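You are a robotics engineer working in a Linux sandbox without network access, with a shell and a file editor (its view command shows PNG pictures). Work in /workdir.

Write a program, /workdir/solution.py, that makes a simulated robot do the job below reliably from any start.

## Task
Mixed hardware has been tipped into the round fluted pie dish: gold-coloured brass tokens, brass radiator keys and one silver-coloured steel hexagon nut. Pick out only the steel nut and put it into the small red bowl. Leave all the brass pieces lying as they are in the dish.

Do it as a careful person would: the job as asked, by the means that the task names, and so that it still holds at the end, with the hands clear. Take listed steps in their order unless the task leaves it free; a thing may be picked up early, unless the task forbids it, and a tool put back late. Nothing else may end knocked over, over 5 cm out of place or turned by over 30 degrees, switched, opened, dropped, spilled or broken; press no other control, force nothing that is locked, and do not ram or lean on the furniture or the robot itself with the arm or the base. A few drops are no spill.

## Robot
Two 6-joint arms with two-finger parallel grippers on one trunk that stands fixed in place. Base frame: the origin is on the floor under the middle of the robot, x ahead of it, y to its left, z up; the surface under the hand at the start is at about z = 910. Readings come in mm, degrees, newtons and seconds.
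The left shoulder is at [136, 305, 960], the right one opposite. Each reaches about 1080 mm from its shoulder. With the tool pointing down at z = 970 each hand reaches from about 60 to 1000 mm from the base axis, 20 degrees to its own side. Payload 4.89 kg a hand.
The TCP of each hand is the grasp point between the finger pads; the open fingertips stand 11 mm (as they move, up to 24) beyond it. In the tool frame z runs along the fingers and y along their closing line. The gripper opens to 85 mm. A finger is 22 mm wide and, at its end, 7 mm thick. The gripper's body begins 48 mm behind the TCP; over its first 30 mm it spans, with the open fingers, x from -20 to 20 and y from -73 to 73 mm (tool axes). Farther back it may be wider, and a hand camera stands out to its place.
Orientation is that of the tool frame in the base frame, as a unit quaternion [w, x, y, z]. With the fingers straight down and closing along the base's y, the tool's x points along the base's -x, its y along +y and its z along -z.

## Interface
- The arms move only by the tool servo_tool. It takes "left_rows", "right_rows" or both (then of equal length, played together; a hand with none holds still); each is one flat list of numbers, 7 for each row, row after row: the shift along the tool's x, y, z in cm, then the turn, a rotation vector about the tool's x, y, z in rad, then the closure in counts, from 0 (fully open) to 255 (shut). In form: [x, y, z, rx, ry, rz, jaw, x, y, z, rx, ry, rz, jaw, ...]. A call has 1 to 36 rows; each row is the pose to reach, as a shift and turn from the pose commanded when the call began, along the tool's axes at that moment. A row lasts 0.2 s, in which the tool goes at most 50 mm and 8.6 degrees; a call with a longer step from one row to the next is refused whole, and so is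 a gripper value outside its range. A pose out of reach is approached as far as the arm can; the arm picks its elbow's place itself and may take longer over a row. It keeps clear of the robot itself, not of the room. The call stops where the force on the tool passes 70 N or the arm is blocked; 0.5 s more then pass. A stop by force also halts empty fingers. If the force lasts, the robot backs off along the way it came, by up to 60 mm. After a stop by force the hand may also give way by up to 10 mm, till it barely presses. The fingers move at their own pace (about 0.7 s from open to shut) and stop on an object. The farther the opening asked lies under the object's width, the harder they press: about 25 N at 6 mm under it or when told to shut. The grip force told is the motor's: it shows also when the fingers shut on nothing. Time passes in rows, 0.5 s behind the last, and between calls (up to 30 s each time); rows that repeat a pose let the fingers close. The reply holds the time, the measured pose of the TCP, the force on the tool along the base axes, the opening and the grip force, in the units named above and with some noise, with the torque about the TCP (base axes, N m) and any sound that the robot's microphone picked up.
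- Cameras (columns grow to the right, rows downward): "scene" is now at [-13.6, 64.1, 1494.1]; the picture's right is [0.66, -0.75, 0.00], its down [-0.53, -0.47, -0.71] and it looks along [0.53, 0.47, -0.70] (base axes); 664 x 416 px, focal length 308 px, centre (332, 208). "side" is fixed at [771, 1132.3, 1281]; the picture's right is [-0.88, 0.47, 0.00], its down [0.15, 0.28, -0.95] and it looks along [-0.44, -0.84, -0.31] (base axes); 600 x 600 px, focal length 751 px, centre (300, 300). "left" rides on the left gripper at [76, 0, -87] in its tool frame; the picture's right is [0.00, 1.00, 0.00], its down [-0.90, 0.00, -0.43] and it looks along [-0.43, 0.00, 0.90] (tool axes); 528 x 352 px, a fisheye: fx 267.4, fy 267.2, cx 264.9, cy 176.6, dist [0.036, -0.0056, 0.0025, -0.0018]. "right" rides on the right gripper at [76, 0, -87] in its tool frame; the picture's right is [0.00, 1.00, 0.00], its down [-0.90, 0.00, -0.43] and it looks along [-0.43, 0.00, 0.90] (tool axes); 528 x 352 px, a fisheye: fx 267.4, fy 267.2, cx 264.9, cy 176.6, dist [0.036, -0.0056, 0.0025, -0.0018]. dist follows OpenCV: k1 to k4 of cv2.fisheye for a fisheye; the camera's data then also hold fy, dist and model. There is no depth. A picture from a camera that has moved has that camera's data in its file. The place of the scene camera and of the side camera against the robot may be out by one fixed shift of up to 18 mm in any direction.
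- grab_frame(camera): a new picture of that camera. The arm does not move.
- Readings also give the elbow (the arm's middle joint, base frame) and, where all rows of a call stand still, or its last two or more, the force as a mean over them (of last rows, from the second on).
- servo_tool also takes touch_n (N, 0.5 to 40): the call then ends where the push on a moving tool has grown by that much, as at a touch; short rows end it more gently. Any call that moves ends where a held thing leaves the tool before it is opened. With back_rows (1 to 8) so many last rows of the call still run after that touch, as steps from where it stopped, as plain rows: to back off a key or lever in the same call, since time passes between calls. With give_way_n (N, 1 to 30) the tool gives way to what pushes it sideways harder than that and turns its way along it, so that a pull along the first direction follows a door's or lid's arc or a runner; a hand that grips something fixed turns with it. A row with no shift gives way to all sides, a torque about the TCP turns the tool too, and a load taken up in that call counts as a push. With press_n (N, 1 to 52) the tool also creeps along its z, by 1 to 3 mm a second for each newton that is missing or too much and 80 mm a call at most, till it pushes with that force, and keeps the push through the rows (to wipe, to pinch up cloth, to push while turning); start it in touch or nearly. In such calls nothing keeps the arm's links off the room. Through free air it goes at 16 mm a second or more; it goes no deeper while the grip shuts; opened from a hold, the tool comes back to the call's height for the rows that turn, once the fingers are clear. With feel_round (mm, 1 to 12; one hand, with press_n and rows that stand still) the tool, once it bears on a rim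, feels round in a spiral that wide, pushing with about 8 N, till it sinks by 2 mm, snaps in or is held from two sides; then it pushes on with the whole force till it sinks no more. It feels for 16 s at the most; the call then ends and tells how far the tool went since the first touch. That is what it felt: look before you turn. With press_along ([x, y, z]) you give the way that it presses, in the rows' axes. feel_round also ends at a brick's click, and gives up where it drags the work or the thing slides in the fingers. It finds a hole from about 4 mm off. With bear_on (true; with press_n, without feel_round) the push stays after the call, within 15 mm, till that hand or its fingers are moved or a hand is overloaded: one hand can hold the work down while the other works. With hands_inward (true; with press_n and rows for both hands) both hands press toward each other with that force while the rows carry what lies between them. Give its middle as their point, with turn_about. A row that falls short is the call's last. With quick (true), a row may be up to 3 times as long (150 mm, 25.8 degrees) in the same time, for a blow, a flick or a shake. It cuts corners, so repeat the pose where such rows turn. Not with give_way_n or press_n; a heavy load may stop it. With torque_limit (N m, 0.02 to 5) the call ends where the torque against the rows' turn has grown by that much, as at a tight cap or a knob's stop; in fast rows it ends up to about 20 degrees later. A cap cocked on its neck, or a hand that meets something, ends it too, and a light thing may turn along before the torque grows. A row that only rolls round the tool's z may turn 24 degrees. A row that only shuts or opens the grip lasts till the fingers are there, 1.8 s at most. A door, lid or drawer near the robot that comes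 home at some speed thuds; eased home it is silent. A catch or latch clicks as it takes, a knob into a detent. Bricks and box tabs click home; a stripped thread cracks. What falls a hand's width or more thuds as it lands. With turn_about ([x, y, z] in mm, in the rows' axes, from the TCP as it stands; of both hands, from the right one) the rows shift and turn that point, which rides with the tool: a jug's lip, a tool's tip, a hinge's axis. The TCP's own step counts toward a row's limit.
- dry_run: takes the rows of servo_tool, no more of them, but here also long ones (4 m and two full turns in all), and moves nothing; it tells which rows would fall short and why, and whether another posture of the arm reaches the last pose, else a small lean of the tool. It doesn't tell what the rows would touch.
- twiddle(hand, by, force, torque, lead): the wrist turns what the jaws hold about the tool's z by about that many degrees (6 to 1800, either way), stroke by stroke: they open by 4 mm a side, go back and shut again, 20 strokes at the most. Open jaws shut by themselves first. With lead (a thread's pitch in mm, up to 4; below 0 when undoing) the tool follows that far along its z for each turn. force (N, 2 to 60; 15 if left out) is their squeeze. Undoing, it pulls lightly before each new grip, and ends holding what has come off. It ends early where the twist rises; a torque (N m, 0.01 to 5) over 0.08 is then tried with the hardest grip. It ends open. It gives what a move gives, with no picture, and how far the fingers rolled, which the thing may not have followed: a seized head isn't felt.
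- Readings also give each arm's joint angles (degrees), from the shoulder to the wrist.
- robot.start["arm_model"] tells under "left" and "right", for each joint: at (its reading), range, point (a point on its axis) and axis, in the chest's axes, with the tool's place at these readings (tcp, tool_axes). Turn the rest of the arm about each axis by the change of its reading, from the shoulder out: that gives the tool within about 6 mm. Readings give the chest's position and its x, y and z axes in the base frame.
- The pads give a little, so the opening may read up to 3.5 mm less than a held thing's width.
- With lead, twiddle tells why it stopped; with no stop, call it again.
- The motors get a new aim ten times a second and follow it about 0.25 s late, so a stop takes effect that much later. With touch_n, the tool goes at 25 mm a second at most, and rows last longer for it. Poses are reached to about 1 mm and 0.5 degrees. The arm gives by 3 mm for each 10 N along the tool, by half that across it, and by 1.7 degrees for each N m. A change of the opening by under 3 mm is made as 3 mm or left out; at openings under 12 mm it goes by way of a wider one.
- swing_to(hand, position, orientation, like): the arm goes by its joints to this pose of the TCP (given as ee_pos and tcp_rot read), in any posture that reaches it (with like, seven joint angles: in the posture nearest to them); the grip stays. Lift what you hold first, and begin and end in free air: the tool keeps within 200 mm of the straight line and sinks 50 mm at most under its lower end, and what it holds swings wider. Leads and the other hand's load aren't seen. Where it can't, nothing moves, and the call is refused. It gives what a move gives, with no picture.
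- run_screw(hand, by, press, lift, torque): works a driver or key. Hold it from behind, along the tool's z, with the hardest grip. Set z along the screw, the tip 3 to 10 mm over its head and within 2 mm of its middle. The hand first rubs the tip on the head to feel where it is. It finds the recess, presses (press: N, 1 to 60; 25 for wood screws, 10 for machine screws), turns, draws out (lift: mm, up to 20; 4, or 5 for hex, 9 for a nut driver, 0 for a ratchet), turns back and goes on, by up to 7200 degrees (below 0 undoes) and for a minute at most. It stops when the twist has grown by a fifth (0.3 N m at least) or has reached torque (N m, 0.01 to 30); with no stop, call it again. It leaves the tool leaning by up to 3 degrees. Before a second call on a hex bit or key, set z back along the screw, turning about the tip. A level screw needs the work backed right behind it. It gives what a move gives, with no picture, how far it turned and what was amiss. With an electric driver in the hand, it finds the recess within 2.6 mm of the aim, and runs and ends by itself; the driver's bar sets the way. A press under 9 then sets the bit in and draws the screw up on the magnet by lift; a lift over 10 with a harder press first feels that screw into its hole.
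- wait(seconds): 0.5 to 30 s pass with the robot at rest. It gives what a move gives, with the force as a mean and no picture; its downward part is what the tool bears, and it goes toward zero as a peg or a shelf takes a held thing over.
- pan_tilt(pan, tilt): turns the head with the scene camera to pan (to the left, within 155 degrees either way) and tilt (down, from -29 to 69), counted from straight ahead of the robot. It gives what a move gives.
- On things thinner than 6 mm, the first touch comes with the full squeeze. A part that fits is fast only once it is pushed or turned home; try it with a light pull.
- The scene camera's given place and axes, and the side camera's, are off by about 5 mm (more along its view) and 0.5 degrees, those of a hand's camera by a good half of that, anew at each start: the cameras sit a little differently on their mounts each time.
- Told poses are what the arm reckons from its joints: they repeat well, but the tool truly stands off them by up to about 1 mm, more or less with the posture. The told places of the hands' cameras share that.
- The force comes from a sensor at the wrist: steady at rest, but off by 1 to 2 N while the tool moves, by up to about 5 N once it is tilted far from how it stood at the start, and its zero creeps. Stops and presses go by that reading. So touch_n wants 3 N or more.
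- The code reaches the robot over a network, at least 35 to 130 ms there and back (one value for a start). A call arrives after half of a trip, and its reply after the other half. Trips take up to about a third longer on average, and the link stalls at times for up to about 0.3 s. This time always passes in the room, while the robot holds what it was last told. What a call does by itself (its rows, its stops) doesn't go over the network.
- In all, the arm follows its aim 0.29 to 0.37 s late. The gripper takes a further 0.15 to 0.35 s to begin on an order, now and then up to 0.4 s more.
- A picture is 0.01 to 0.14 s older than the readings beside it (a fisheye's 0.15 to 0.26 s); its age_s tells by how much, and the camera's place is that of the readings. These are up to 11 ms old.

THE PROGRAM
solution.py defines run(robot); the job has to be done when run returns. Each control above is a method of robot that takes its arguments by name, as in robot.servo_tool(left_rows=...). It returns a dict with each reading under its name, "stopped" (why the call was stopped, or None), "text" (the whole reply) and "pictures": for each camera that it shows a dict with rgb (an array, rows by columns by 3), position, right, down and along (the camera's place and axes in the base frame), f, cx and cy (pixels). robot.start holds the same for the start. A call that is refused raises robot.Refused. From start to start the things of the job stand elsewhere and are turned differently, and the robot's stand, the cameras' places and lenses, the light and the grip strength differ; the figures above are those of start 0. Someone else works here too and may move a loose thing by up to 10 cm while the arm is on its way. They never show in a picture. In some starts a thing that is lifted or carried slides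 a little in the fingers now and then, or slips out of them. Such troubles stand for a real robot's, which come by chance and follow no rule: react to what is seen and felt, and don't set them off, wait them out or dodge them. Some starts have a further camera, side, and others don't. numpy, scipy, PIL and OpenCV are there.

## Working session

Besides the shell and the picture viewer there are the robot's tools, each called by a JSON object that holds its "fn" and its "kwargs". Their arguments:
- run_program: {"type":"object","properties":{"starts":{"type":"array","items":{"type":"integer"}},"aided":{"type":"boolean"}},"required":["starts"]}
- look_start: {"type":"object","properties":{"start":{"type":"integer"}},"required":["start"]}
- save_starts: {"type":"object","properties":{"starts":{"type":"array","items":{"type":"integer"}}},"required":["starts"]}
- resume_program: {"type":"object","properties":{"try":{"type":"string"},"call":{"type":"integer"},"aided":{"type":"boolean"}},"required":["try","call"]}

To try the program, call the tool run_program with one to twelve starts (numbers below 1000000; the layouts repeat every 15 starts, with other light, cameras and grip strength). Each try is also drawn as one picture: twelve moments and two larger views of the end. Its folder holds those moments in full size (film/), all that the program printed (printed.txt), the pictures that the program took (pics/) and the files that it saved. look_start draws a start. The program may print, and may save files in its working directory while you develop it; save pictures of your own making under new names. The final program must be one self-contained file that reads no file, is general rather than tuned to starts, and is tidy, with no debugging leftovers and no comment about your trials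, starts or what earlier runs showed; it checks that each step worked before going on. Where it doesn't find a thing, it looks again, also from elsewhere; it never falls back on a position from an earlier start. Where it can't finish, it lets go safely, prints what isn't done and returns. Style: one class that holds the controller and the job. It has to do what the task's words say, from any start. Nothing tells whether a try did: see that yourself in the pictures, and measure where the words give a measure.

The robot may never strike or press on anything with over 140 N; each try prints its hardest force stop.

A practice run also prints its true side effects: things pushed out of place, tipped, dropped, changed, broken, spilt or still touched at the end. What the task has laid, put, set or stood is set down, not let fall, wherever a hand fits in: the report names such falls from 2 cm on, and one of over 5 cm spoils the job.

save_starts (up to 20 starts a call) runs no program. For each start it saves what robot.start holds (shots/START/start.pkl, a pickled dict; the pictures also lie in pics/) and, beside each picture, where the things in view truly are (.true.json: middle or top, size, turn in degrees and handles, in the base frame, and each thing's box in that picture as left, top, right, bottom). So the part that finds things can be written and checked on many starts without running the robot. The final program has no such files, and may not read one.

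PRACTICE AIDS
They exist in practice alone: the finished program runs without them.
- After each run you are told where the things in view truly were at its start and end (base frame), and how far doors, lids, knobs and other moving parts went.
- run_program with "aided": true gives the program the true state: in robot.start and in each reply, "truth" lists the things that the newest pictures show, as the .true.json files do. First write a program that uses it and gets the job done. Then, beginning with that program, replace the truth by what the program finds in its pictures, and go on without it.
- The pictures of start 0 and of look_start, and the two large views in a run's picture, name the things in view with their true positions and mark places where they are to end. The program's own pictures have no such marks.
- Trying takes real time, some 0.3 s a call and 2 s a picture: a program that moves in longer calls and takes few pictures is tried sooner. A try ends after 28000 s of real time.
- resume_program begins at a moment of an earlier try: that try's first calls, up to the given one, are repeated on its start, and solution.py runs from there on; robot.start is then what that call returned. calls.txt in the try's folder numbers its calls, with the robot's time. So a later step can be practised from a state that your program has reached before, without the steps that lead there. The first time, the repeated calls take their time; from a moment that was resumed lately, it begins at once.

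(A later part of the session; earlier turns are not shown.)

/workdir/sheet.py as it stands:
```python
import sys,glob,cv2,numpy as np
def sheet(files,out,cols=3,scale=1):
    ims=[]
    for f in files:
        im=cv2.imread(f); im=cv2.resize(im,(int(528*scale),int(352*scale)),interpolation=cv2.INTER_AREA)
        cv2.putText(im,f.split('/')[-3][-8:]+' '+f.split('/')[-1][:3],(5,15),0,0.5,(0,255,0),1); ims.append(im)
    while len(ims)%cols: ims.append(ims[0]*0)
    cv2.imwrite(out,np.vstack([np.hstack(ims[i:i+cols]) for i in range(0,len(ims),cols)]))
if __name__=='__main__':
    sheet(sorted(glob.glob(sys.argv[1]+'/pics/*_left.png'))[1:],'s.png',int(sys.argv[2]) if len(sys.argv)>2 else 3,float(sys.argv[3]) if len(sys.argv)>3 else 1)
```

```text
move left [ 826.  223. 1044.] -> [826.3, 222.4, 1044.1] [0.001, 0.125, 0.992, 0.001]  28.9 0.2 [-0.4, 0.0, -0.2] [] 24.1
snap after [826.0, 223.0, 918.0] 0 [826.0, 223.0, 930.0] [714.0, -49.0, 932.0]

start 105: the program ran to its end; ended at 22 s after 18 calls; force stops 0; side effects: none; picture: runs/003_start105/film.png
truly, at the start (base frame, mm): hex nut middle [490.0, 420.0, 920.0], turned 0.0 degrees; dip bowl middle [464.0, 685.0, 930.0], turned -143.0 degrees; radiator key middle [428.0, 461.0, 921.0], turned 140.0 degrees; dryer token middle [490.0, 485.0, 918.0], turned 0.0 degrees; fridge door middle [528.0, -344.0, 1262.0], turned to 0.0 degrees (shut 0.0, open 112.0); pie dish middle [490.0, 420.0, 932.0], turned 0.0 degrees; dryer token middle [430.0, 390.0, 918.0], turned 0.0 degrees; radiator key middle [553.0, 460.0, 921.0], turned 30.0 degrees; dryer token middle [490.0, 355.0, 918.0], turned 0.0 degrees; lettuce heart middle [682.0, 110.0, 933.0], turned -6.0 degrees; dryer token middle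 [550.0, 390.0, 918.0], turned 0.0 degrees; coffee mill crank middle [750.0, 731.0, 1106.0], turned to -0.0 degrees (shut 0.0, open 360.0); lettuce heart middle [682.0, 185.0, 933.0], turned 8.0 degrees
truly, at the end (base frame, mm): hex nut middle [464.0, 686.0, 918.0], turned 55.0 degrees; dip bowl middle [464.0, 685.0, 930.0], turned -143.0 degrees; dryer token middle [490.0, 485.0, 918.0], turned 0.0 degrees; bean measure middle [680.0, 655.0, 950.0], turned 0.0 degrees; worktop sponge middle [640.0, 830.0, 925.0]; radiator key middle [428.0, 461.0, 921.0], turned 140.0 degrees; radiator key middle [553.0, 460.0, 921.0], turned 30.0 degrees; pie dish middle [490.0, 420.0, 932.0], turned 0.0 degrees; coffee mill crank middle [750.0, 731.0, 1106.0], turned to -0.0 degrees (shut 0.0, open 360.0); coffee mill drawer middle [728.0, 800.0, 941.0], slid to 0.0 (shut 0.0, open 85.0); hand coffee mill middle [750.0, 800.0, 992.0], turned -90.0 degrees; dryer token middle [430.0, 390.0, 918.0], turned 0.0 degrees; dryer token middle [550.0, 390.0, 918.0], turned 0.0 degrees; dryer token middle [490.0, 355.0, 918.0], turned 0.0 degrees; glass middle [680.0, 950.0, 955.0], turned 0.0 degrees; kitchen scale tare button middle [664.0, 415.0, 929.0], slid to -0.0 (shut 0.0, open 2.0)
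truly, parts that move: fridge door turns from 0 (shut) to 112 (open) degrees: 0 at the start, 0 to 0 on the way, 0 at the end; coffee mill crank turns from 0 (shut) to 360 (open) degrees: -0 at the start, -0 to -0 on the way, -0 at the end; kitchen scale tare button slides from 0 (shut) to 2 (open) mm: -0 at the start, -0 to -0 on the way, -0 at the end; bowl cupboard drawer slides from 0 (shut) to 400 (open) mm: 0 at the start, 0 to 0 on the way, 0 at the end; coffee mill drawer slides from 0 (shut) to 85 (open) mm: 0 at the start, 0 to 0 on the way, 0 at the end; baking chest top drawer slides from 0 (shut) to 400 (open) mm: 0 at the start, 0 to 0 on the way, 0 at the end
move left [ 490.  420. 1100.] -> [489.7, 419.3, 1100.4] [0.0, 0.0, 1.0, 0.0]  85.3 0.2 [0.0, 0.6, -0.4] [] 2.3
snap over180 [490.0, 420.0, 920.0] 0 [464.0, 685.0, 930.0] [490.0, 420.0, 932.0]
move left [490. 420. 990.] -> [489.9, 420.5, 989.7] [0.0, 0.14, 0.99, 0.003]  35.6 0.1 [-0.2, -0.2, 0.1] [] 4.6
snap over70 [490.0, 420.0, 920.0] 0 [464.0, 685.0, 930.0] [490.0, 420.0, 932.0]
move left [490. 420. 956.] -> [490.1, 419.3, 955.8] [0.0, 0.14, 0.99, -0.004]  35.6 0.0 [0.1, 0.1, 0.3] [] 5.8
move left [490. 420. 935.] -> [490.2, 420.7, 940.0] [0.0, 0.14, 0.99, 0.001] stopped in row 11 (left hand): the force on the tool changed by as much as was asked; the commanded pose now lies on the row's line, as far along as t 35.6 0.1 [-0.2, 0.2, 0.2] [] 8.5
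snap touch [490.0, 420.0, 920.0] 0 [464.0, 685.0, 930.0] [490.0, 420.0, 932.0]
move left [490.2 420.7 941. ] -> [490.0, 420.3, 941.3] [0.0, 0.14, 0.99, 0.001]  15.8 29.6 [-0.4, 0.3, 1.0] [] 9.7
move left [ 490.2  420.7 1000. ] -> [490.6, 421.0, 1000.2] [0.0, 0.144, 0.99, 0.001]  15.8 29.5 [0.1, 0.1, -0.2] [] 11.3
snap lift [491.0, 421.0, 979.0] 0 [464.0, 685.0, 930.0] [490.0, 420.0, 932.0]
move left [ 464.  685. 1001.] -> [463.6, 685.1, 998.8] [-0.001, -0.288, 0.958, -0.003]  15.5 29.8 [-0.1, 0.0, -0.1] [] 14.5
snap bowlhover [464.0, 685.0, 977.0] 0 [464.0, 685.0, 930.0] [490.0, 420.0, 932.0]
move left [464. 685. 954.] -> [463.6, 685.0, 954.5] [0.0, -0.283, 0.959, 0.002]  15.5 29.4 [-0.4, 0.0, 0.0] [] 16.1
move left [464. 685. 929.] -> [463.9, 685.2, 940.2] [0.0, -0.287, 0.958, 0.002] stopped in row 10 (left hand): the force on the tool changed by as much as was asked; the commanded pose now lies on the row's line, as far along as t 15.5 29.6 [-0.3, -0.2, 0.3] [] 18.8
snap bowl0 [464.0, 686.0, 918.0] 0 [464.0, 685.0, 930.0] [490.0, 420.0, 932.0]
move left [463.9 685.2 941.2] -> [463.9, 685.0, 941.0] [0.002, -0.287, 0.958, -0.002]  28.8 0.2 [0.4, 0.1, -0.1] [] 20.6
move left [ 464.  685. 1044.] -> [464.2, 685.3, 1044.2] [-0.001, -0.287, 0.958, -0.003]  28.8 0.1 [0.3, -0.3, -0.2] [] 22.2
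snap after [464.0, 686.0, 918.0] 0 [464.0, 685.0, 930.0] [490.0, 420.0, 932.0]

start 106: the program ran to its end; ended at 23 s after 19 calls; force stops 0; side effects: none; picture: runs/003_start106/film.png
truly, at the start (base frame, mm): hex nut middle [679.0, -85.0, 920.0], turned -45.0 degrees; dip bowl middle [837.0, 37.0, 930.0], turned 138.0 degrees; radiator key middle [664.0, -12.0, 921.0], turned 95.0 degrees; dryer token middle [615.0, -64.0, 918.0], turned -45.0 degrees
truly, at the end (base frame, mm): hex nut middle [836.0, 37.0, 918.0], turned -33.0 degrees; dip bowl middle [837.0, 37.0, 930.0], turned 138.0 degrees; dryer token middle [725.0, -39.0, 918.0], turned -45.0 degrees; bean measure middle [979.0, -53.0, 950.0], turned -45.0 degrees; radiator key middle [752.0, -101.0, 921.0], turned -15.0 degrees; radiator key middle [664.0, -12.0, 921.0], turned 95.0 degrees; pie dish middle [679.0, -85.0, 932.0], turned -45.0 degrees; dryer token middle [700.0, -148.0, 918.0], turned -45.0 degrees; coffee mill crank middle [1083.0, -49.0, 1106.0], turned to -0.0 degrees (shut 0.0, open 360.0); dryer token middle [615.0, -64.0, 918.0], turned -45.0 degrees; worktop sponge middle [1075.0, 99.0, 925.0]; kitchen scale tare button middle [798.0, -211.0, 929.0], slid to -0.0 (shut 0.0, open 2.0); dryer token middle [633.0, -131.0, 918.0], turned -45.0 degrees; coffee mill drawer middle [1116.0, 15.0, 941.0], slid to 0.0 (shut 0.0, open 85.0); kitchen scale middle [898.0, -233.0, 919.0], turned -135.0 degrees; hand coffee mill middle [1131.0, 0.0, 992.0], turned -135.0 degrees
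truly, parts that move: kitchen scale tare button slides from 0 (shut) to 2 (open) mm: -0 at the start, -0 to -0 on the way, -0 at the end; bowl cupboard drawer slides from 0 (shut) to 400 (open) mm: 0 at the start, 0 to 0 on the way, 0 at the end; coffee mill crank turns from 0 (shut) to 360 (open) degrees: -0 at the start, -0 to -0 on the way, -0 at the end; coffee mill drawer slides from 0 (shut) to 85 (open) mm: 0 at the start, 0 to 0 on the way, 0 at the end
move right [ 320 -200 1250] -> [320.5, -199.5, 1250.2] [0.0, 0.0, 1.0, 0.0]  85.3 0.1 [-0.3, 0.3, 0.7] [] 1.1
move left [ 673.6  -80.6 1099.9] -> [673.6, -81.5, 1099.3] [0.019, 0.335, 0.942, -0.005]  85.3 0.0 [-0.5, 0.0, -0.7] [] 4.1
snap over180 [679.0, -85.0, 920.0] 0 [837.0, 37.0, 930.0] [679.0, -85.0, 932.0]
move left [678.  -84.1 990. ] -> [677.7, -83.9, 990.4] [0.008, 0.34, 0.94, -0.005]  35.3 0.0 [-0.3, 0.3, 0.1] [] 5.7
snap over70 [679.0, -85.0, 920.0] 0 [837.0, 37.0, 930.0] [679.0, -85.0, 932.0]
move left [678.5 -84.6 956. ] -> [678.2, -84.6, 956.1] [0.008, 0.34, 0.94, -0.005]  35.3 0.1 [0.2, -0.6, -0.6] [] 7.0
move left [678.8 -84.8 935. ] -> [679.0, -84.6, 940.4] [0.01, 0.336, 0.942, -0.004] stopped in row 10 (left hand): the force on the tool changed by as much as was asked; the commanded pose now lies on the row's line, as far along as t 35.3 0.4 [-0.3, -0.4, 0.3] [] 9.6
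snap touch [679.0, -85.0, 920.0] 0 [837.0, 37.0, 930.0] [679.0, -85.0, 932.0]
move left [679.  -84.6 941.4] -> [678.8, -84.9, 941.6] [0.01, 0.336, 0.942, -0.004]  16.8 41.8 [0.0, 0.1, 0.4] [] 10.9
move left [ 679.   -84.6 1000. ] -> [679.4, -84.9, 999.6] [0.008, 0.34, 0.94, 0.001]  16.8 41.5 [-0.2, -0.2, -1.0] [] 12.4
snap lift [679.0, -85.0, 978.0] 0 [837.0, 37.0, 930.0] [679.0, -85.0, 932.0]
move left [ 835.2   37.9 1000.9] -> [834.9, 38.0, 1000.4] [0.041, 0.228, 0.973, -0.009]  16.8 42.5 [-0.7, -0.7, -0.7] [] 15.1
snap bowlhover [836.0, 37.0, 979.0] 4 [837.0, 37.0, 930.0] [679.0, -85.0, 932.0]
move left [835.2  37.9 953.9] -> [835.1, 37.6, 954.3] [0.041, 0.229, 0.973, -0.009]  16.8 41.4 [-0.6, -0.5, -0.3] [] 16.7
move left [835.2  37.9 928.9] -> [835.0, 37.5, 939.4] [0.041, 0.224, 0.974, -0.009] stopped in row 11 (left hand): the force on the tool changed by as much as was asked; the commanded pose now lies on the row's line, as far along as t 16.8 41.7 [-0.8, -0.8, 0.3] [] 19.5
snap bowl0 [836.0, 37.0, 918.0] 4 [837.0, 37.0, 930.0] [679.0, -85.0, 932.0]
move left [835.   37.5 940.4] -> [835.7, 37.7, 940.2] [0.037, 0.228, 0.973, -0.01]  28.3 0.0 [-0.2, -0.6, -0.1] [] 21.4
move left [ 835.2   37.9 1043.9] -> [834.7, 38.0, 1044.4] [0.04, 0.228, 0.973, -0.01]  28.3 0.1 [-0.4, -0.5, -1.2] [] 22.9
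snap after [836.0, 37.0, 918.0] 0 [837.0, 37.0, 930.0] [679.0, -85.0, 932.0]

start 107: the program ran to its end; ended at 38 s after 30 calls; force stops 0; side effects: none; picture: runs/003_start107/film.png
truly, at the start (base frame, mm): hex nut middle [644.0, -120.0, 920.0], turned -45.0 degrees; dip bowl middle [847.0, 114.0, 930.0], turned -36.0 degrees; dryer token middle [598.0, -166.0, 918.0], turned -45.0 degrees; dryer token middle [580.0, -99.0, 918.0], turned -45.0 degrees; dryer token middle [665.0, -184.0, 918.0], turned -45.0 degrees; pie dish middle [644.0, -120.0, 932.0], turned -45.0 degrees; lettuce heart middle [614.0, -422.0, 933.0], turned -37.0 degrees; lettuce heart middle [560.0, -475.0, 933.0], turned -51.0 degrees; radiator key middle [629.0, -47.0, 921.0], turned 95.0 degrees; radiator key middle [716.0, -137.0, 921.0], turned -15.0 degrees; kitchen scale tare button middle [763.0, -246.0, 929.0], slid to -0.0 (shut 0.0, open 2.0); dryer token middle [689.0, -74.0, 918.0], turned -45.0 degrees; wooden spoon middle [774.0, -366.0, 916.0], turned -45.0 degrees
truly, at the end (base frame, mm): hex nut middle [847.0, 114.0, 918.0], turned -49.0 degrees; dip bowl middle [847.0, 114.0, 930.0], turned -36.0 degrees; worktop sponge middle [1039.0, 64.0, 925.0]; bean measure middle [944.0, -88.0, 950.0], turned -45.0 degrees; dryer token middle [689.0, -74.0, 918.0], turned -45.0 degrees; coffee mill drawer middle [1081.0, -19.0, 941.0], slid to 0.0 (shut 0.0, open 85.0); coffee mill crank middle [1047.0, -84.0, 1106.0], turned to -0.0 degrees (shut 0.0, open 360.0); radiator key middle [629.0, -47.0, 921.0], turned 95.0 degrees; hand coffee mill middle [1096.0, -35.0, 992.0], turned -135.0 degrees; radiator key middle [716.0, -137.0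, 921.0], turned -15.0 degrees; glass middle [1153.0, 121.0, 955.0], turned -45.0 degrees; pie dish middle [644.0, -120.0, 932.0], turned -45.0 degrees; baking chest top drawer middle [1017.0, 184.0, 755.0], slid to 0.0 (shut 0.0, open 400.0); dryer token middle [577.0, -103.0, 918.0], turned -45.0 degrees; dryer token middle [665.0, -184.0, 918.0], turned -45.0 degrees; kitchen scale tare button middle [763.0, -246.0, 929.0], slid to -0.0 (shut 0.0, open 2.0)
truly, parts that move: kitchen scale tare button slides from 0 (shut) to 2 (open) mm: -0 at the start, -0 to -0 on the way, -0 at the end; bowl cupboard drawer slides from 0 (shut) to 400 (open) mm: 0 at the start, 0 to 0 on the way, 0 at the end; coffee mill drawer slides from 0 (shut) to 85 (open) mm: 0 at the start, 0 to 0 on the way, 0 at the end; coffee mill crank turns from 0 (shut) to 360 (open) degrees: -0 at the start, -0 to -0 on the way, -0 at the end; baking chest top drawer slides from 0 (shut) to 400 (open) mm: 0 at the start, 0 to 0 on the way, 0 at the end
643.8 -119.9 1000. ] -> [644.2, -119.8, 1000.2] [0.004, 0.475, 0.88, -0.002]  0.0 24.4 [0.2, 0.6, -0.1] [] 13.9
snap lift [568.0, -132.0, 920.0] 0 [847.0, 114.0, 930.0] [644.0, -120.0, 932.0]
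move left [ 643.8 -119.9 1000. ] -> [644.2, -119.9, 1000.1] [0.005, 0.477, 0.879, -0.003]  85.1 0.0 [0.0, 0.2, -0.2] [] 15.7
move left [ 568. -132. 1100.] -> [567.7, -131.6, 1099.7] [0.003, 0.404, 0.915, 0.0]  85.1 0.0 [0.0, 0.4, -0.4] [] 17.4
snap over180 [568.0, -132.0, 920.0] 0 [847.0, 114.0, 930.0] [644.0, -120.0, 932.0]
move left [ 568. -132.  990.] -> [567.2, -132.2, 990.3] [-0.003, 0.316, 0.949, -0.002]  35.5 0.1 [0.0, 0.4, 0.0] [] 19.0
snap over70 [568.0, -132.0, 920.0] 0 [847.0, 114.0, 930.0] [644.0, -120.0, 932.0]
move left [ 568. -132.  956.] -> [568.2, -131.8, 956.0] [0.0, 0.321, 0.947, 0.001]  35.5 0.1 [0.1, 0.3, -0.1] [] 20.2
move left [ 568. -132.  935.] -> [567.9, -131.9, 942.8] [0.0, 0.321, 0.947, 0.001] stopped in row 10 (left hand): the force on the tool changed by as much as was asked; the commanded pose now lies on the row's line, as far along as t 35.5 0.3 [-0.1, -0.4, 0.9] [] 22.8
snap touch [568.0, -132.0, 920.0] 0 [847.0, 114.0, 930.0] [644.0, -120.0, 932.0]
move left [ 567.9 -131.9  943.8] -> [568.1, -131.8, 943.7] [0.0, 0.316, 0.949, 0.001]  16.7 31.0 [0.3, 0.0, 0.6] [] 24.6
move left [ 567.9 -131.9 1000. ] -> [568.3, -131.7, 999.5] [0.001, 0.321, 0.947, 0.001]  16.7 32.2 [0.3, 0.3, -0.8] [] 26.1
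snap lift [568.0, -132.0, 976.0] 0 [847.0, 114.0, 930.0] [644.0, -120.0, 932.0]
move left [ 847.  114. 1001.] -> [846.2, 113.9, 999.1] [-0.002, 0.184, 0.983, -0.001]  16.3 32.1 [0.0, 0.5, -0.5] [] 30.1
snap bowlhover [846.0, 114.0, 976.0] 0 [847.0, 114.0, 930.0] [644.0, -120.0, 932.0]
move left [847. 114. 954.] -> [847.0, 113.9, 954.2] [0.001, 0.184, 0.983, 0.0]  16.3 31.8 [0.0, 0.0, -0.1] [] 31.7
move left [847. 114. 929.] -> [847.1, 113.9, 941.1] [0.001, 0.184, 0.983, 0.0] stopped in row 10 (left hand): the force on the tool changed by as much as was asked; the commanded pose now lies on the row's line, as far along as t 16.0 31.3 [-0.1, 0.0, 0.5] [] 34.3
snap bowl0 [847.0, 114.0, 918.0] 0 [847.0, 114.0, 930.0] [644.0, -120.0, 932.0]
move left [847.1 113.9 942.1] -> [847.1, 113.7, 942.0] [0.001, 0.184, 0.983, 0.0]  28.9 0.1 [-0.2, 0.3, 0.1] [] 36.1
move left [ 847.  114. 1044.] -> [847.1, 114.4, 1044.0] [-0.001, 0.184, 0.983, -0.001]  28.9 0.0 [0.1, 0.2, -0.3] [] 37.6
snap after [847.0, 114.0, 918.0] 0 [847.0, 114.0, 930.0] [644.0, -120.0, 932.0]

start 108: the program ran to its end; ended at 24 s after 19 calls; force stops 0; side effects: none; picture: runs/003_start108/film.png
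truly, at the start (base frame, mm): hex nut middle [643.0, -120.0, 920.0], turned -45.0 degrees; dip bowl middle [880.0, 101.0, 930.0], turned 165.0 degrees; radiator key middle [628.0, -47.0, 921.0], turned 95.0 degrees; dryer token middle [580.0, -99.0, 918.0], turned -45.0 degrees; dryer token middle [598.0, -166.0, 918.0], turned -45.0 degrees; pie dish middle [643.0, -120.0, 932.0], turned -45.0 degrees; dryer token middle [689.0, -74.0, 918.0], turned -45.0 degrees; dryer token middle [665.0, -184.0, 918.0], turned -45.0 degrees; radiator key middle [716.0, -137.0, 921.0], turned -15.0 degrees; lettuce heart middle [614.0, -422.0, 933.0], turned -37.0 degrees
truly, at the end (base frame, mm): hex nut middle [880.0, 100.0, 918.0], turned -8.0 degrees; dip bowl middle [880.0, 101.0, 930.0], turned 165.0 degrees; worktop sponge middle [1039.0, 64.0, 925.0]; bean measure middle [944.0, -88.0, 950.0], turned -45.0 degrees; coffee mill drawer middle [1081.0, -20.0, 941.0], slid to 0.0 (shut 0.0, open 85.0); coffee mill crank middle [1047.0, -84.0, 1106.0], turned to -0.0 degrees (shut 0.0, open 360.0); hand coffee mill middle [1096.0, -35.0, 992.0], turned -135.0 degrees; dryer token middle [689.0, -74.0, 918.0], turned -45.0 degrees; glass middle [1153.0, 120.0, 955.0], turned -45.0 degrees; radiator key middle [716.0, -137.0, 921.0], turned -15.0 degrees; radiator key middle [628.0, -47.0, 921.0], turned 95.0 degrees; baking chest top drawer middle [1017.0, 184.0, 755.0], slid to 0.0 (shut 0.0, open 400.0); pie dish middle [643.0, -120.0, 932.0], turned -45.0 degrees; dryer token middle [665.0, -184.0, 918.0], turned -45.0 degrees; dryer token middle [580.0, -99.0, 918.0], turned -45.0 degrees; kitchen scale tare button middle [763.0, -247.0, 929.0], slid to -0.0 (shut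 0.0, open 2.0)
truly, parts that move: kitchen scale tare button slides from 0 (shut) to 2 (open) mm: -0 at the start, -0 to -0 on the way, -0 at the end; bowl cupboard drawer slides from 0 (shut) to 400 (open) mm: 0 at the start, 0 to 0 on the way, 0 at the end; coffee mill drawer slides from 0 (shut) to 85 (open) mm: 0 at the start, 0 to 0 on the way, 0 at the end; coffee mill crank turns from 0 (shut) to 360 (open) degrees: -0 at the start, -0 to -0 on the way, -0 at the end; baking chest top drawer slides from 0 (shut) to 400 (open) mm: 0 at the start, 0 to 0 on the way, 0 at the end
move right [ 320 -200 1250] -> [319.6, -199.9, 1250.1] [0.001, 0.0, 1.0, 0.0]  85.3 0.0 [-0.2, 0.2, -0.1] [] 1.6
move left [ 640.3 -117.5 1100. ] -> [640.1, -117.5, 1100.2] [0.01, 0.366, 0.931, -0.005]  85.3 0.0 [-0.1, 0.3, -0.1] [] 4.3
snap over180 [643.0, -120.0, 920.0] 0 [880.0, 101.0, 930.0] [643.0, -120.0, 932.0]
move left [ 642.6 -119.4  990. ] -> [642.8, -118.7, 990.4] [0.005, 0.461, 0.887, -0.002]  35.1 0.1 [-0.3, 0.2, 0.1] [] 6.3
snap over70 [643.0, -120.0, 920.0] 0 [880.0, 101.0, 930.0] [643.0, -120.0, 932.0]
move left [ 642.8 -119.7  956. ] -> [643.0, -119.6, 955.6] [0.005, 0.461, 0.887, -0.002]  35.1 0.1 [-0.2, 0.0, 0.0] [] 7.4
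move left [ 642.9 -119.9  935. ] -> [642.8, -119.7, 940.1] [0.004, 0.465, 0.885, -0.002] stopped in row 11 (left hand): the force on the tool changed by as much as was asked; the commanded pose now lies on the row's line, as far along as t 35.1 0.1 [-0.2, 0.3, 1.2] [] 10.2
snap touch [643.0, -120.0, 920.0] 0 [880.0, 101.0, 930.0] [643.0, -120.0, 932.0]
move left [ 642.8 -119.7  941.1] -> [642.7, -120.0, 941.2] [0.004, 0.461, 0.887, -0.002]  16.8 25.6 [-0.3, 0.1, 0.4] [] 11.9
move left [ 642.8 -119.7 1000. ] -> [642.8, -119.7, 999.5] [0.004, 0.465, 0.885, -0.002]  16.8 25.9 [-0.3, -0.1, -0.4] [] 13.4
snap lift [643.0, -120.0, 979.0] 0 [880.0, 101.0, 930.0] [643.0, -120.0, 932.0]
move left [ 877.   102.2 1000.8] -> [876.6, 103.6, 1000.9] [0.068, 0.183, 0.981, -0.013]  16.8 26.2 [-0.4, -0.4, -0.2] [] 16.9
snap bowlhover [880.0, 102.0, 980.0] 7 [880.0, 101.0, 930.0] [643.0, -120.0, 932.0]
move left [877.  102.2 953.8] -> [876.5, 101.4, 953.3] [0.066, 0.184, 0.981, -0.013]  16.8 26.0 [-0.5, -0.1, 0.2] [] 18.4
move left [877.  102.2 928.8] -> [877.0, 101.7, 939.8] [0.066, 0.183, 0.981, -0.013] stopped in row 10 (left hand): the force on the tool changed by as much as was asked; the commanded pose now lies on the row's line, as far along as t 16.8 25.8 [-0.3, -0.2, 0.4] [] 21.0
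snap bowl0 [880.0, 101.0, 919.0] 7 [880.0, 101.0, 930.0] [643.0, -120.0, 932.0]
move left [877.  101.7 940.8] -> [877.1, 101.9, 941.1] [0.066, 0.184, 0.981, -0.013]  28.4 0.1 [0.0, 0.2, 0.4] [] 22.6
move left [ 877.   102.2 1043.8] -> [876.3, 101.7, 1043.9] [0.066, 0.184, 0.981, -0.013]  28.4 0.1 [-0.4, 0.1, 0.2] [] 24.1
snap after [880.0, 100.0, 918.0] 0 [880.0, 101.0, 930.0] [643.0, -120.0, 932.0]

start 109: the program ran to its end; ended at 26 s after 19 calls; force stops 0; side effects: none; picture: runs/003_start109/film.png
truly, at the start (base frame, mm): hex nut middle [644.0, -120.0, 920.0], turned -45.0 degrees; dip bowl middle [951.0, 244.0, 930.0], turned -123.0 degrees; dryer token middle [598.0, -166.0, 918.0], turned -45.0 degrees; dryer token middle [580.0, -99.0, 918.0], turned -45.0 degrees; pie dish middle [644.0, -120.0, 932.0], turned -45.0 degrees; dryer token middle [665.0, -184.0, 918.0], turned -45.0 degrees; radiator key middle [629.0, -47.0, 921.0], turned 95.0 degrees; dryer token middle [689.0, -74.0, 918.0], turned -45.0 degrees; radiator key middle [716.0, -137.0, 921.0], turned -15.0 degrees; lettuce heart middle [614.0, -422.0, 933.0], turned -37.0 degrees
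truly, at the end (base frame, mm): hex nut middle [948.0, 244.0, 918.0], turned -34.0 degrees; dip bowl middle [951.0, 244.0, 930.0], turned -123.0 degrees; worktop sponge middle [1039.0, 64.0, 925.0]; glass middle [1153.0, 121.0, 955.0], turned -45.0 degrees; baking chest top drawer middle [1017.0, 184.0, 755.0], slid to 0.0 (shut 0.0, open 400.0); coffee mill drawer middle [1081.0, -19.0, 941.0], slid to 0.0 (shut 0.0, open 85.0); hand coffee mill middle [1096.0, -35.0, 992.0], turned -135.0 degrees; bean measure middle [944.0, -88.0, 950.0], turned -45.0 degrees; coffee mill crank middle [1047.0, -84.0, 1106.0], turned to -0.0 degrees (shut 0.0, open 360.0); orange half middle [1356.0, 261.0, 934.0], turned -45.0 degrees; dryer token middle [689.0, -74.0, 918.0], turned -45.0 degrees; dryer token middle [580.0, -99.0, 918.0], turned -45.0 degrees; dryer token middle [598.0, -166.0, 918.0], turned -45.0 degrees; radiator key middle [629.0, -47.0, 921.0], turned 95.0 degrees
truly, parts that move: kitchen scale tare button slides from 0 (shut) to 2 (open) mm: -0 at the start, -0 to -0 on the way, -0 at the end; bowl cupboard drawer slides from 0 (shut) to 400 (open) mm: 0 at the start, 0 to 0 on the way, 0 at the end; baking chest top drawer slides from 0 (shut) to 400 (open) mm: 0 at the start, 0 to 0 on the way, 0 at the end; coffee mill drawer slides from 0 (shut) to 85 (open) mm: 0 at the start, 0 to 0 on the way, 0 at the end; coffee mill crank turns from 0 (shut) to 360 (open) degrees: -0 at the start, -0 to -0 on the way, -0 at the end; baking chest middle drawer slides from 0 (shut) to 400 (open) mm: 0 at the start, 0 to 0 on the way, 0 at the end
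move right [ 320 -200 1250] -> [319.6, -200.4, 1249.8] [0.001, 0.0, 1.0, 0.0]  85.2 0.1 [0.2, -0.2, 0.4] [] 1.5
move left [ 640.9 -117.1 1100. ] -> [640.9, -117.0, 1100.2] [0.01, 0.365, 0.931, -0.005]  85.2 0.1 [0.0, 0.0, -0.2] [] 4.4
snap over180 [644.0, -120.0, 920.0] 0 [951.0, 244.0, 930.0] [644.0, -120.0, 932.0]
move left [ 643.3 -119.6  990. ] -> [644.0, -119.2, 989.7] [0.006, 0.236, 0.972, 0.0]  35.7 0.0 [-0.2, 0.0, 0.4] [] 5.9
snap over70 [644.0, -120.0, 920.0] 0 [951.0, 244.0, 930.0] [644.0, -120.0, 932.0]
move left [ 643.6 -119.8  956. ] -> [643.7, -120.4, 956.4] [0.006, 0.236, 0.972, 0.0]  35.7 0.0 [-0.1, 0.0, 0.2] [] 7.1
move left [ 643.8 -119.9  935. ] -> [643.5, -120.1, 940.6] [0.006, 0.236, 0.972, -0.004] stopped in row 11 (left hand): the force on the tool changed by as much as was asked; the commanded pose now lies on the row's line, as far along as t 35.7 0.1 [-0.1, 0.0, 0.6] [] 10.0
snap touch [644.0, -120.0, 920.0] 0 [951.0, 244.0, 930.0] [644.0, -120.0, 932.0]
move left [ 643.5 -120.1  941.6] -> [643.8, -120.1, 941.9] [0.006, 0.236, 0.972, 0.0]  15.6 20.6 [0.0, 0.1, 0.8] [] 11.9
move left [ 643.5 -120.1 1000. ] -> [643.3, -120.1, 999.8] [0.006, 0.236, 0.972, 0.0]  15.6 20.9 [-0.3, 0.1, -0.5] [] 13.4
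snap lift [643.0, -120.0, 978.0] 0 [951.0, 244.0, 930.0] [644.0, -120.0, 932.0]
move left [ 945.3  245.1 1000.3] -> [945.8, 245.6, 998.4] [0.123, 0.096, 0.988, -0.013]  15.6 20.5 [0.0, -0.2, -0.8] [] 18.2
snap bowlhover [950.0, 245.0, 977.0] 14 [951.0, 244.0, 930.0] [644.0, -120.0, 932.0]
move left [945.3 245.1 953.3] -> [944.6, 244.7, 953.2] [0.12, 0.096, 0.988, -0.012]  15.6 21.4 [0.0, 0.0, -0.5] [] 20.0
move left [945.3 245.1 928.3] -> [945.3, 245.1, 941.0] [0.119, 0.096, 0.988, -0.011] stopped in row 10 (left hand): the force on the tool changed by as much as was asked; the commanded pose now lies on the row's line, as far along as t 15.6 21.4 [-0.1, -0.2, -0.5] [] 22.5
snap bowl0 [949.0, 244.0, 920.0] 13 [951.0, 244.0, 930.0] [644.0, -120.0, 932.0]
move left [945.3 245.1 942. ] -> [945.3, 245.0, 941.9] [0.124, 0.096, 0.988, -0.013]  28.8 0.1 [0.3, 0.0, -0.4] [] 24.2
move left [ 945.3  245.1 1043.3] -> [944.8, 245.4, 1043.3] [0.12, 0.1, 0.988, -0.012]  28.8 0.1 [0.1, -0.2, -0.7] [] 25.7
snap after [948.0, 244.0, 918.0] 0 [951.0, 244.0, 930.0] [644.0, -120.0, 932.0]

start 110: the program ran to its end; ended at 25 s after 19 calls; force stops 0; side effects: none; picture: runs/003_start110/film.png
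truly, at the start (base frame, mm): hex nut middle [679.0, -85.0, 920.0], turned -45.0 degrees; dip bowl middle [842.0, 51.0, 930.0], turned -143.0 degrees; dryer token middle [633.0, -131.0, 918.0], turned -45.0 degrees; dryer token middle [615.0, -64.0, 918.0], turned -45.0 degrees; radiator key middle [664.0, -12.0, 921.0], turned 95.0 degrees; pie dish middle [679.0, -85.0, 932.0], turned -45.0 degrees; dryer token middle [700.0, -148.0, 918.0], turned -45.0 degrees; dryer token middle [725.0, -39.0, 918.0], turned -45.0 degrees; lettuce heart middle [649.0, -387.0, 933.0], turned -37.0 degrees; radiator key middle [752.0, -101.0, 921.0], turned -15.0 degrees; lettuce heart middle [596.0, -440.0, 933.0], turned -51.0 degrees
truly, at the end (base frame, mm): hex nut middle [842.0, 51.0, 918.0], turned -57.0 degrees; dip bowl middle [842.0, 51.0, 930.0], turned -143.0 degrees; dryer token middle [725.0, -39.0, 918.0], turned -45.0 degrees; bean measure middle [979.0, -53.0, 950.0], turned -45.0 degrees; radiator key middle [752.0, -101.0, 921.0], turned -15.0 degrees; radiator key middle [664.0, -12.0, 921.0], turned 95.0 degrees; pie dish middle [679.0, -85.0, 932.0], turned -45.0 degrees; worktop sponge middle [1075.0, 99.0, 925.0]; coffee mill crank middle [1083.0, -49.0, 1106.0], turned to -0.0 degrees (shut 0.0, open 360.0); dryer token middle [700.0, -148.0, 918.0], turned -45.0 degrees; dryer token middle [615.0, -64.0, 918.0], turned -45.0 degrees; kitchen scale tare button middle [798.0, -211.0, 929.0], slid to -0.0 (shut 0.0, open 2.0); coffee mill drawer middle [1116.0, 15.0, 941.0], slid to 0.0 (shut 0.0, open 85.0); dryer token middle [633.0, -131.0, 918.0], turned -45.0 degrees; hand coffee mill middle [1131.0, 0.0, 992.0], turned -135.0 degrees; kitchen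 scale middle [898.0, -233.0, 919.0], turned -135.0 degrees
truly, parts that move: kitchen scale tare button slides from 0 (shut) to 2 (open) mm: -0 at the start, -0 to -0 on the way, -0 at the end; bowl cupboard drawer slides from 0 (shut) to 400 (open) mm: 0 at the start, 0 to 0 on the way, 0 at the end; coffee mill crank turns from 0 (shut) to 360 (open) degrees: -0 at the start, -0 to -0 on the way, -0 at the end; coffee mill drawer slides from 0 (shut) to 85 (open) mm: 0 at the start, 0 to 0 on the way, 0 at the end
move right [ 320 -200 1250] -> [320.4, -200.1, 1249.9] [0.0, 0.0, 1.0, 0.0]  85.2 0.1 [1.1, -0.6, -0.2] [] 1.8
move left [ 673.6  -80.6 1099.9] -> [673.8, -80.5, 1099.7] [0.018, 0.336, 0.942, -0.006]  85.2 0.0 [-0.3, 0.1, -0.8] [] 4.5
snap over180 [679.0, -85.0, 920.0] 0 [842.0, 51.0, 930.0] [679.0, -85.0, 932.0]
move left [677.7 -84.8 990. ] -> [677.6, -85.1, 990.3] [0.009, 0.091, 0.996, -0.002]  34.8 0.2 [-0.2, 0.4, 0.3] [] 6.6
snap over70 [679.0, -85.0, 920.0] 0 [842.0, 51.0, 930.0] [679.0, -85.0, 932.0]
move left [678.3 -84.9 956. ] -> [678.6, -85.1, 956.5] [0.009, 0.091, 0.996, -0.001]  34.8 0.1 [0.0, 0.2, -0.1] [] 7.8
move left [678.7 -84.9 935. ] -> [678.8, -84.5, 940.7] [0.009, 0.091, 0.996, -0.001] stopped in row 11 (left hand): the force on the tool changed by as much as was asked; the commanded pose now lies on the row's line, as far along as t 34.8 0.0 [0.2, 0.1, 0.9] [] 10.7
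snap touch [679.0, -85.0, 920.0] 0 [842.0, 51.0, 930.0] [679.0, -85.0, 932.0]
move left [678.8 -84.5 941.7] -> [679.0, -84.3, 942.3] [0.013, 0.088, 0.996, -0.002]  16.8 44.1 [0.5, -0.1, 0.8] [] 12.6
move left [ 678.8  -84.5 1000. ] -> [678.4, -84.4, 999.6] [0.01, 0.088, 0.996, -0.002]  16.8 43.5 [0.2, 0.0, -1.0] [] 14.2
snap lift [679.0, -85.0, 978.0] 0 [842.0, 51.0, 930.0] [679.0, -85.0, 932.0]
move left [ 840.3   51.8 1000.9] -> [841.1, 51.3, 1001.4] [0.038, 0.221, 0.975, -0.007]  16.8 44.0 [-0.3, -0.2, -0.4] [] 17.0
snap bowlhover [842.0, 51.0, 979.0] 3 [842.0, 51.0, 930.0] [679.0, -85.0, 932.0]
move left [840.3  51.8 953.9] -> [839.6, 51.4, 953.2] [0.033, 0.22, 0.975, -0.007]  16.8 44.4 [0.5, 0.0, -0.4] [] 18.9
move left [840.3  51.8 928.9] -> [840.6, 51.1, 940.1] [0.038, 0.215, 0.976, -0.007] stopped in row 11 (left hand): the force on the tool changed by as much as was asked; the commanded pose now lies on the row's line, as far along as t 16.8 44.0 [0.0, -0.3, 1.1] [] 21.6
snap bowl0 [842.0, 50.0, 918.0] 3 [842.0, 51.0, 930.0] [679.0, -85.0, 932.0]
move left [840.6  51.1 941.1] -> [840.6, 51.6, 940.9] [0.038, 0.22, 0.975, -0.011]  28.0 0.1 [0.4, -0.5, -0.2] [] 22.9
move left [ 840.3   51.8 1043.9] -> [840.3, 51.3, 1043.6] [0.037, 0.22, 0.975, -0.007]  28.0 0.1 [-0.1, 0.2, -1.1] [] 24.4
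snap after [842.0, 51.0, 918.0] 0 [842.0, 51.0, 930.0] [679.0, -85.0, 932.0]

start 111: the program ran to its end; ended at 25 s after 19 calls; force stops 0; side effects: none; picture: runs/003_start111/film.png
truly, at the start (base frame, mm): hex nut middle [679.0, -85.0, 920.0], turned -45.0 degrees; dip bowl middle [928.0, 127.0, 930.0], turned 83.0 degrees; dryer token middle [633.0, -131.0, 918.0], turned -45.0 degrees; dryer token middle [615.0, -64.0, 918.0], turned -45.0 degrees; pie dish middle [679.0, -85.0, 932.0], turned -45.0 degrees; dryer token middle [700.0, -148.0, 918.0], turned -45.0 degrees; radiator key middle [664.0, -12.0, 921.0], turned 95.0 degrees; lettuce heart middle [649.0, -387.0, 933.0], turned -37.0 degrees; dryer token middle [725.0, -39.0, 918.0], turned -45.0 degrees; lettuce heart middle [596.0, -440.0, 933.0], turned -51.0 degrees; radiator key middle [752.0, -101.0, 921.0], turned -15.0 degrees
truly, at the end (base frame, mm): hex nut middle [926.0, 127.0, 918.0], turned 4.0 degrees; dip bowl middle [928.0, 127.0, 930.0], turned 83.0 degrees; worktop sponge middle [1075.0, 99.0, 925.0]; bean measure middle [979.0, -53.0, 950.0], turned -45.0 degrees; coffee mill drawer middle [1116.0, 15.0, 941.0], slid to 0.0 (shut 0.0, open 85.0); coffee mill crank middle [1083.0, -49.0, 1106.0], turned to -0.0 degrees (shut 0.0, open 360.0); hand coffee mill middle [1131.0, 0.0, 992.0], turned -135.0 degrees; glass middle [1188.0, 156.0, 955.0], turned -45.0 degrees; dryer token middle [725.0, -39.0, 918.0], turned -45.0 degrees; radiator key middle [752.0, -101.0, 921.0], turned -15.0 degrees; radiator key middle [664.0, -12.0, 921.0], turned 95.0 degrees; baking chest top drawer middle [1052.0, 219.0, 755.0], slid to 0.0 (shut 0.0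, open 400.0); pie dish middle [679.0, -85.0, 932.0], turned -45.0 degrees; dryer token middle [700.0, -148.0, 918.0], turned -45.0 degrees; kitchen scale tare button middle [798.0, -211.0, 929.0], slid to -0.0 (shut 0.0, open 2.0); kitchen scale middle [898.0, -233.0, 919.0], turned -135.0 degrees
truly, parts that move: kitchen scale tare button slides from 0 (shut) to 2 (open) mm: -0 at the start, -0 to -0 on the way, -0 at the end; bowl cupboard drawer slides from 0 (shut) to 400 (open) mm: 0 at the start, 0 to 0 on the way, 0 at the end; coffee mill drawer slides from 0 (shut) to 85 (open) mm: 0 at the start, 0 to 0 on the way, 0 at the end; coffee mill crank turns from 0 (shut) to 360 (open) degrees: -0 at the start, -0 to -0 on the way, -0 at the end; baking chest top drawer slides from 0 (shut) to 400 (open) mm: 0 at the start, 0 to 0 on the way, 0 at the end
move right [ 320 -200 1250] -> [319.9, -200.5, 1249.3] [0.001, 0.0, 1.0, 0.0]  85.1 0.0 [-0.6, 0.5, 0.0] [] 1.8
move left [ 673.6  -80.6 1099.9] -> [673.2, -80.5, 1099.6] [0.017, 0.335, 0.942, -0.007]  85.1 0.0 [-0.1, 0.2, 0.4] [] 4.9
snap over180 [679.0, -85.0, 920.0] 0 [928.0, 127.0, 930.0] [679.0, -85.0, 932.0]
move left [678.5 -83.7 990. ] -> [679.1, -83.4, 990.0] [0.008, 0.557, 0.831, -0.005]  35.3 0.0 [0.1, 0.0, 0.0] [] 7.0
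snap over70 [679.0, -85.0, 920.0] 0 [928.0, 127.0, 930.0] [679.0, -85.0, 932.0]
move left [678.7 -84.4 956. ] -> [678.2, -84.5, 956.9] [0.008, 0.556, 0.831, -0.005]  35.3 0.0 [0.1, -0.2, 0.2] [] 8.2
move left [678.9 -84.7 935. ] -> [679.4, -84.7, 939.7] [0.008, 0.556, 0.831, -0.004] stopped in row 11 (left hand): the force on the tool changed by as much as was asked; the commanded pose now lies on the row's line, as far along as t 35.3 0.0 [0.5, 0.0, 1.2] [] 11.1
snap touch [679.0, -85.0, 920.0] 0 [928.0, 127.0, 930.0] [679.0, -85.0, 932.0]
move left [679.4 -84.7 940.7] -> [679.1, -84.7, 940.7] [0.009, 0.556, 0.831, -0.005]  15.7 21.8 [-0.2, 0.7, 0.8] [] 12.3
move left [ 679.4  -84.7 1000. ] -> [679.4, -84.9, 999.5] [0.008, 0.556, 0.831, -0.004]  15.7 22.5 [0.2, -0.1, 0.0] [] 13.9
snap lift [680.0, -85.0, 979.0] 0 [928.0, 127.0, 930.0] [679.0, -85.0, 932.0]
move left [ 921.8  129.1 1000.1] -> [921.8, 129.2, 998.7] [0.136, 0.161, 0.977, -0.026]  15.7 21.8 [0.3, 0.2, -0.3] [] 17.5
snap bowlhover [927.0, 127.0, 977.0] 15 [928.0, 127.0, 930.0] [679.0, -85.0, 932.0]
move left [921.8 129.1 953.1] -> [922.0, 129.0, 953.0] [0.136, 0.162, 0.977, -0.022]  15.7 21.8 [0.0, -0.3, 0.4] [] 19.2
move left [921.8 129.1 928.1] -> [921.5, 129.1, 941.9] [0.135, 0.158, 0.978, -0.022] stopped in row 9 (left hand): the force on the tool changed by as much as was asked; the commanded pose now lies on the row's line, as far along as th 15.7 21.7 [0.3, 0.1, 1.1] [] 21.7
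snap bowl0 [927.0, 127.0, 920.0] 14 [928.0, 127.0, 930.0] [679.0, -85.0, 932.0]
move left [921.5 129.1 942.9] -> [921.4, 129.1, 942.9] [0.135, 0.162, 0.977, -0.022]  28.8 0.0 [-0.2, 0.0, 0.4] [] 23.7
move left [ 921.8  129.1 1043.1] -> [922.2, 129.0, 1042.8] [0.135, 0.162, 0.977, -0.022]  28.8 0.1 [0.4, 0.1, -0.4] [] 25.2
snap after [926.0, 127.0, 918.0] 0 [928.0, 127.0, 930.0] [679.0, -85.0, 932.0]
```

```bash
cd /workdir; for s in 103 107; do head -12 runs/003_start$s/printed.txt | cut -c1-200; done; python - <<'E'
import glob
from sheet import sheet
fs=[]
for s in (103,107): fs+=sorted(glob.glob(f'runs/003_start{s}/pics/*_left.png'))[1:7]
sheet(fs,'s.png',3)
E
```

```text
move right [ 320 -200 1250] -> [320.2, -200.1, 1250.0] [0.0, 0.0, 1.0, 0.0]  85.1 0.1 [-0.2, -0.1, -0.4] [] 1.2
move left [ 673.6  -80.6 1099.9] -> [674.1, -79.9, 1099.7] [0.017, 0.335, 0.942, -0.008]  85.1 0.0 [-0.2, -0.3, 0.5] [] 3.9
snap over180 [679.0, -85.0, 920.0] 0 [913.0, 77.0, 930.0] [679.0, -85.0, 932.0]
move left [677.8 -84.4 990. ] -> [678.1, -84.6, 990.1] [0.011, 0.226, 0.974, -0.002]  34.6 0.1 [0.2, 0.5, 0.3] [] 5.5
snap over70 [679.0, -85.0, 920.0] 0 [913.0, 77.0, 930.0] [679.0, -85.0, 932.0]
move left [678.4 -84.7 956. ] -> [678.0, -84.8, 956.1] [0.01, 0.227, 0.974, -0.002]  34.6 0.1 [0.0, 0.4, 0.2] [] 6.7
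move left [678.7 -84.9 935. ] -> [678.7, -84.8, 940.4] [0.009, 0.227, 0.974, -0.002] stopped in row 11 (left hand): the force on the tool changed by as much as was asked; the commanded pose now lies o
snap touch [661.0, -146.0, 920.0] 0 [913.0, 77.0, 930.0] [679.0, -85.0, 932.0]
move left [678.7 -84.8 941.4] -> [678.7, -84.7, 941.6] [0.01, 0.227, 0.974, -0.003]  0.0 33.1 [-0.3, -0.3, -0.5] [] 11.4
move left [ 678.7  -84.8 1000. ] -> [678.9, -84.9, 999.7] [0.01, 0.227, 0.974, -0.003]  0.0 33.6 [0.0, -0.1, -0.4] [] 13.0
snap lift [661.0, -146.0, 920.0] 0 [913.0, 77.0, 930.0] [679.0, -85.0, 932.0]
move left [ 678.7  -84.8 1000. ] -> [679.1, -84.9, 999.9] [0.009, 0.223, 0.975, 0.001]  85.1 0.0 [0.2, 0.2, -0.4] [] 14.9
move right [ 320 -200 1250] -> [319.4, -200.5, 1249.7] [0.0, 0.0, 1.0, -0.001]  85.1 0.0 [0.4, 0.1, -0.2] [] 1.9
move left [ 640.9 -117.1 1100. ] -> [641.0, -117.7, 1099.5] [0.012, 0.363, 0.932, -0.004]  85.1 0.1 [0.0, 0.7, -0.6] [] 4.8
snap over180 [644.0, -120.0, 920.0] 0 [847.0, 114.0, 930.0] [644.0, -120.0, 932.0]
move left [ 643.5 -119.3  990. ] -> [643.3, -119.1, 990.2] [0.003, 0.476, 0.88, -0.003]  35.1 0.0 [0.0, 0.0, 0.1] [] 6.4
snap over70 [644.0, -120.0, 920.0] 0 [847.0, 114.0, 930.0] [644.0, -120.0, 932.0]
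move left [ 643.8 -119.6  956. ] -> [644.0, -119.9, 956.3] [0.004, 0.479, 0.878, -0.003]  35.1 0.3 [0.3, 0.1, 0.2] [] 7.6
move left [ 643.9 -119.9  935. ] -> [643.8, -119.9, 940.1] [0.003, 0.475, 0.88, -0.003] stopped in row 11 (left hand): the force on the tool changed by as much as was asked; the commanded pose now lie
snap touch [568.0, -132.0, 920.0] 0 [847.0, 114.0, 930.0] [644.0, -120.0, 932.0]
move left [ 643.8 -119.9  941.1] -> [643.7, -119.8, 940.9] [0.011, 0.475, 0.88, -0.003]  0.0 24.2 [0.0, 0.0, -0.1] [] 12.4
move left [ 643.8 -119.9 1000. ] -> [644.2, -119.8, 1000.2] [0.004, 0.475, 0.88, -0.002]  0.0 24.4 [0.2, 0.6, -0.1] [] 13.9
snap lift [568.0, -132.0, 920.0] 0 [847.0, 114.0, 930.0] [644.0, -120.0, 932.0]
move left [ 643.8 -119.9 1000. ] -> [644.2, -119.9, 1000.1] [0.005, 0.477, 0.879, -0.003]  85.1 0.0 [0.0, 0.2, -0.2] [] 15.7
```

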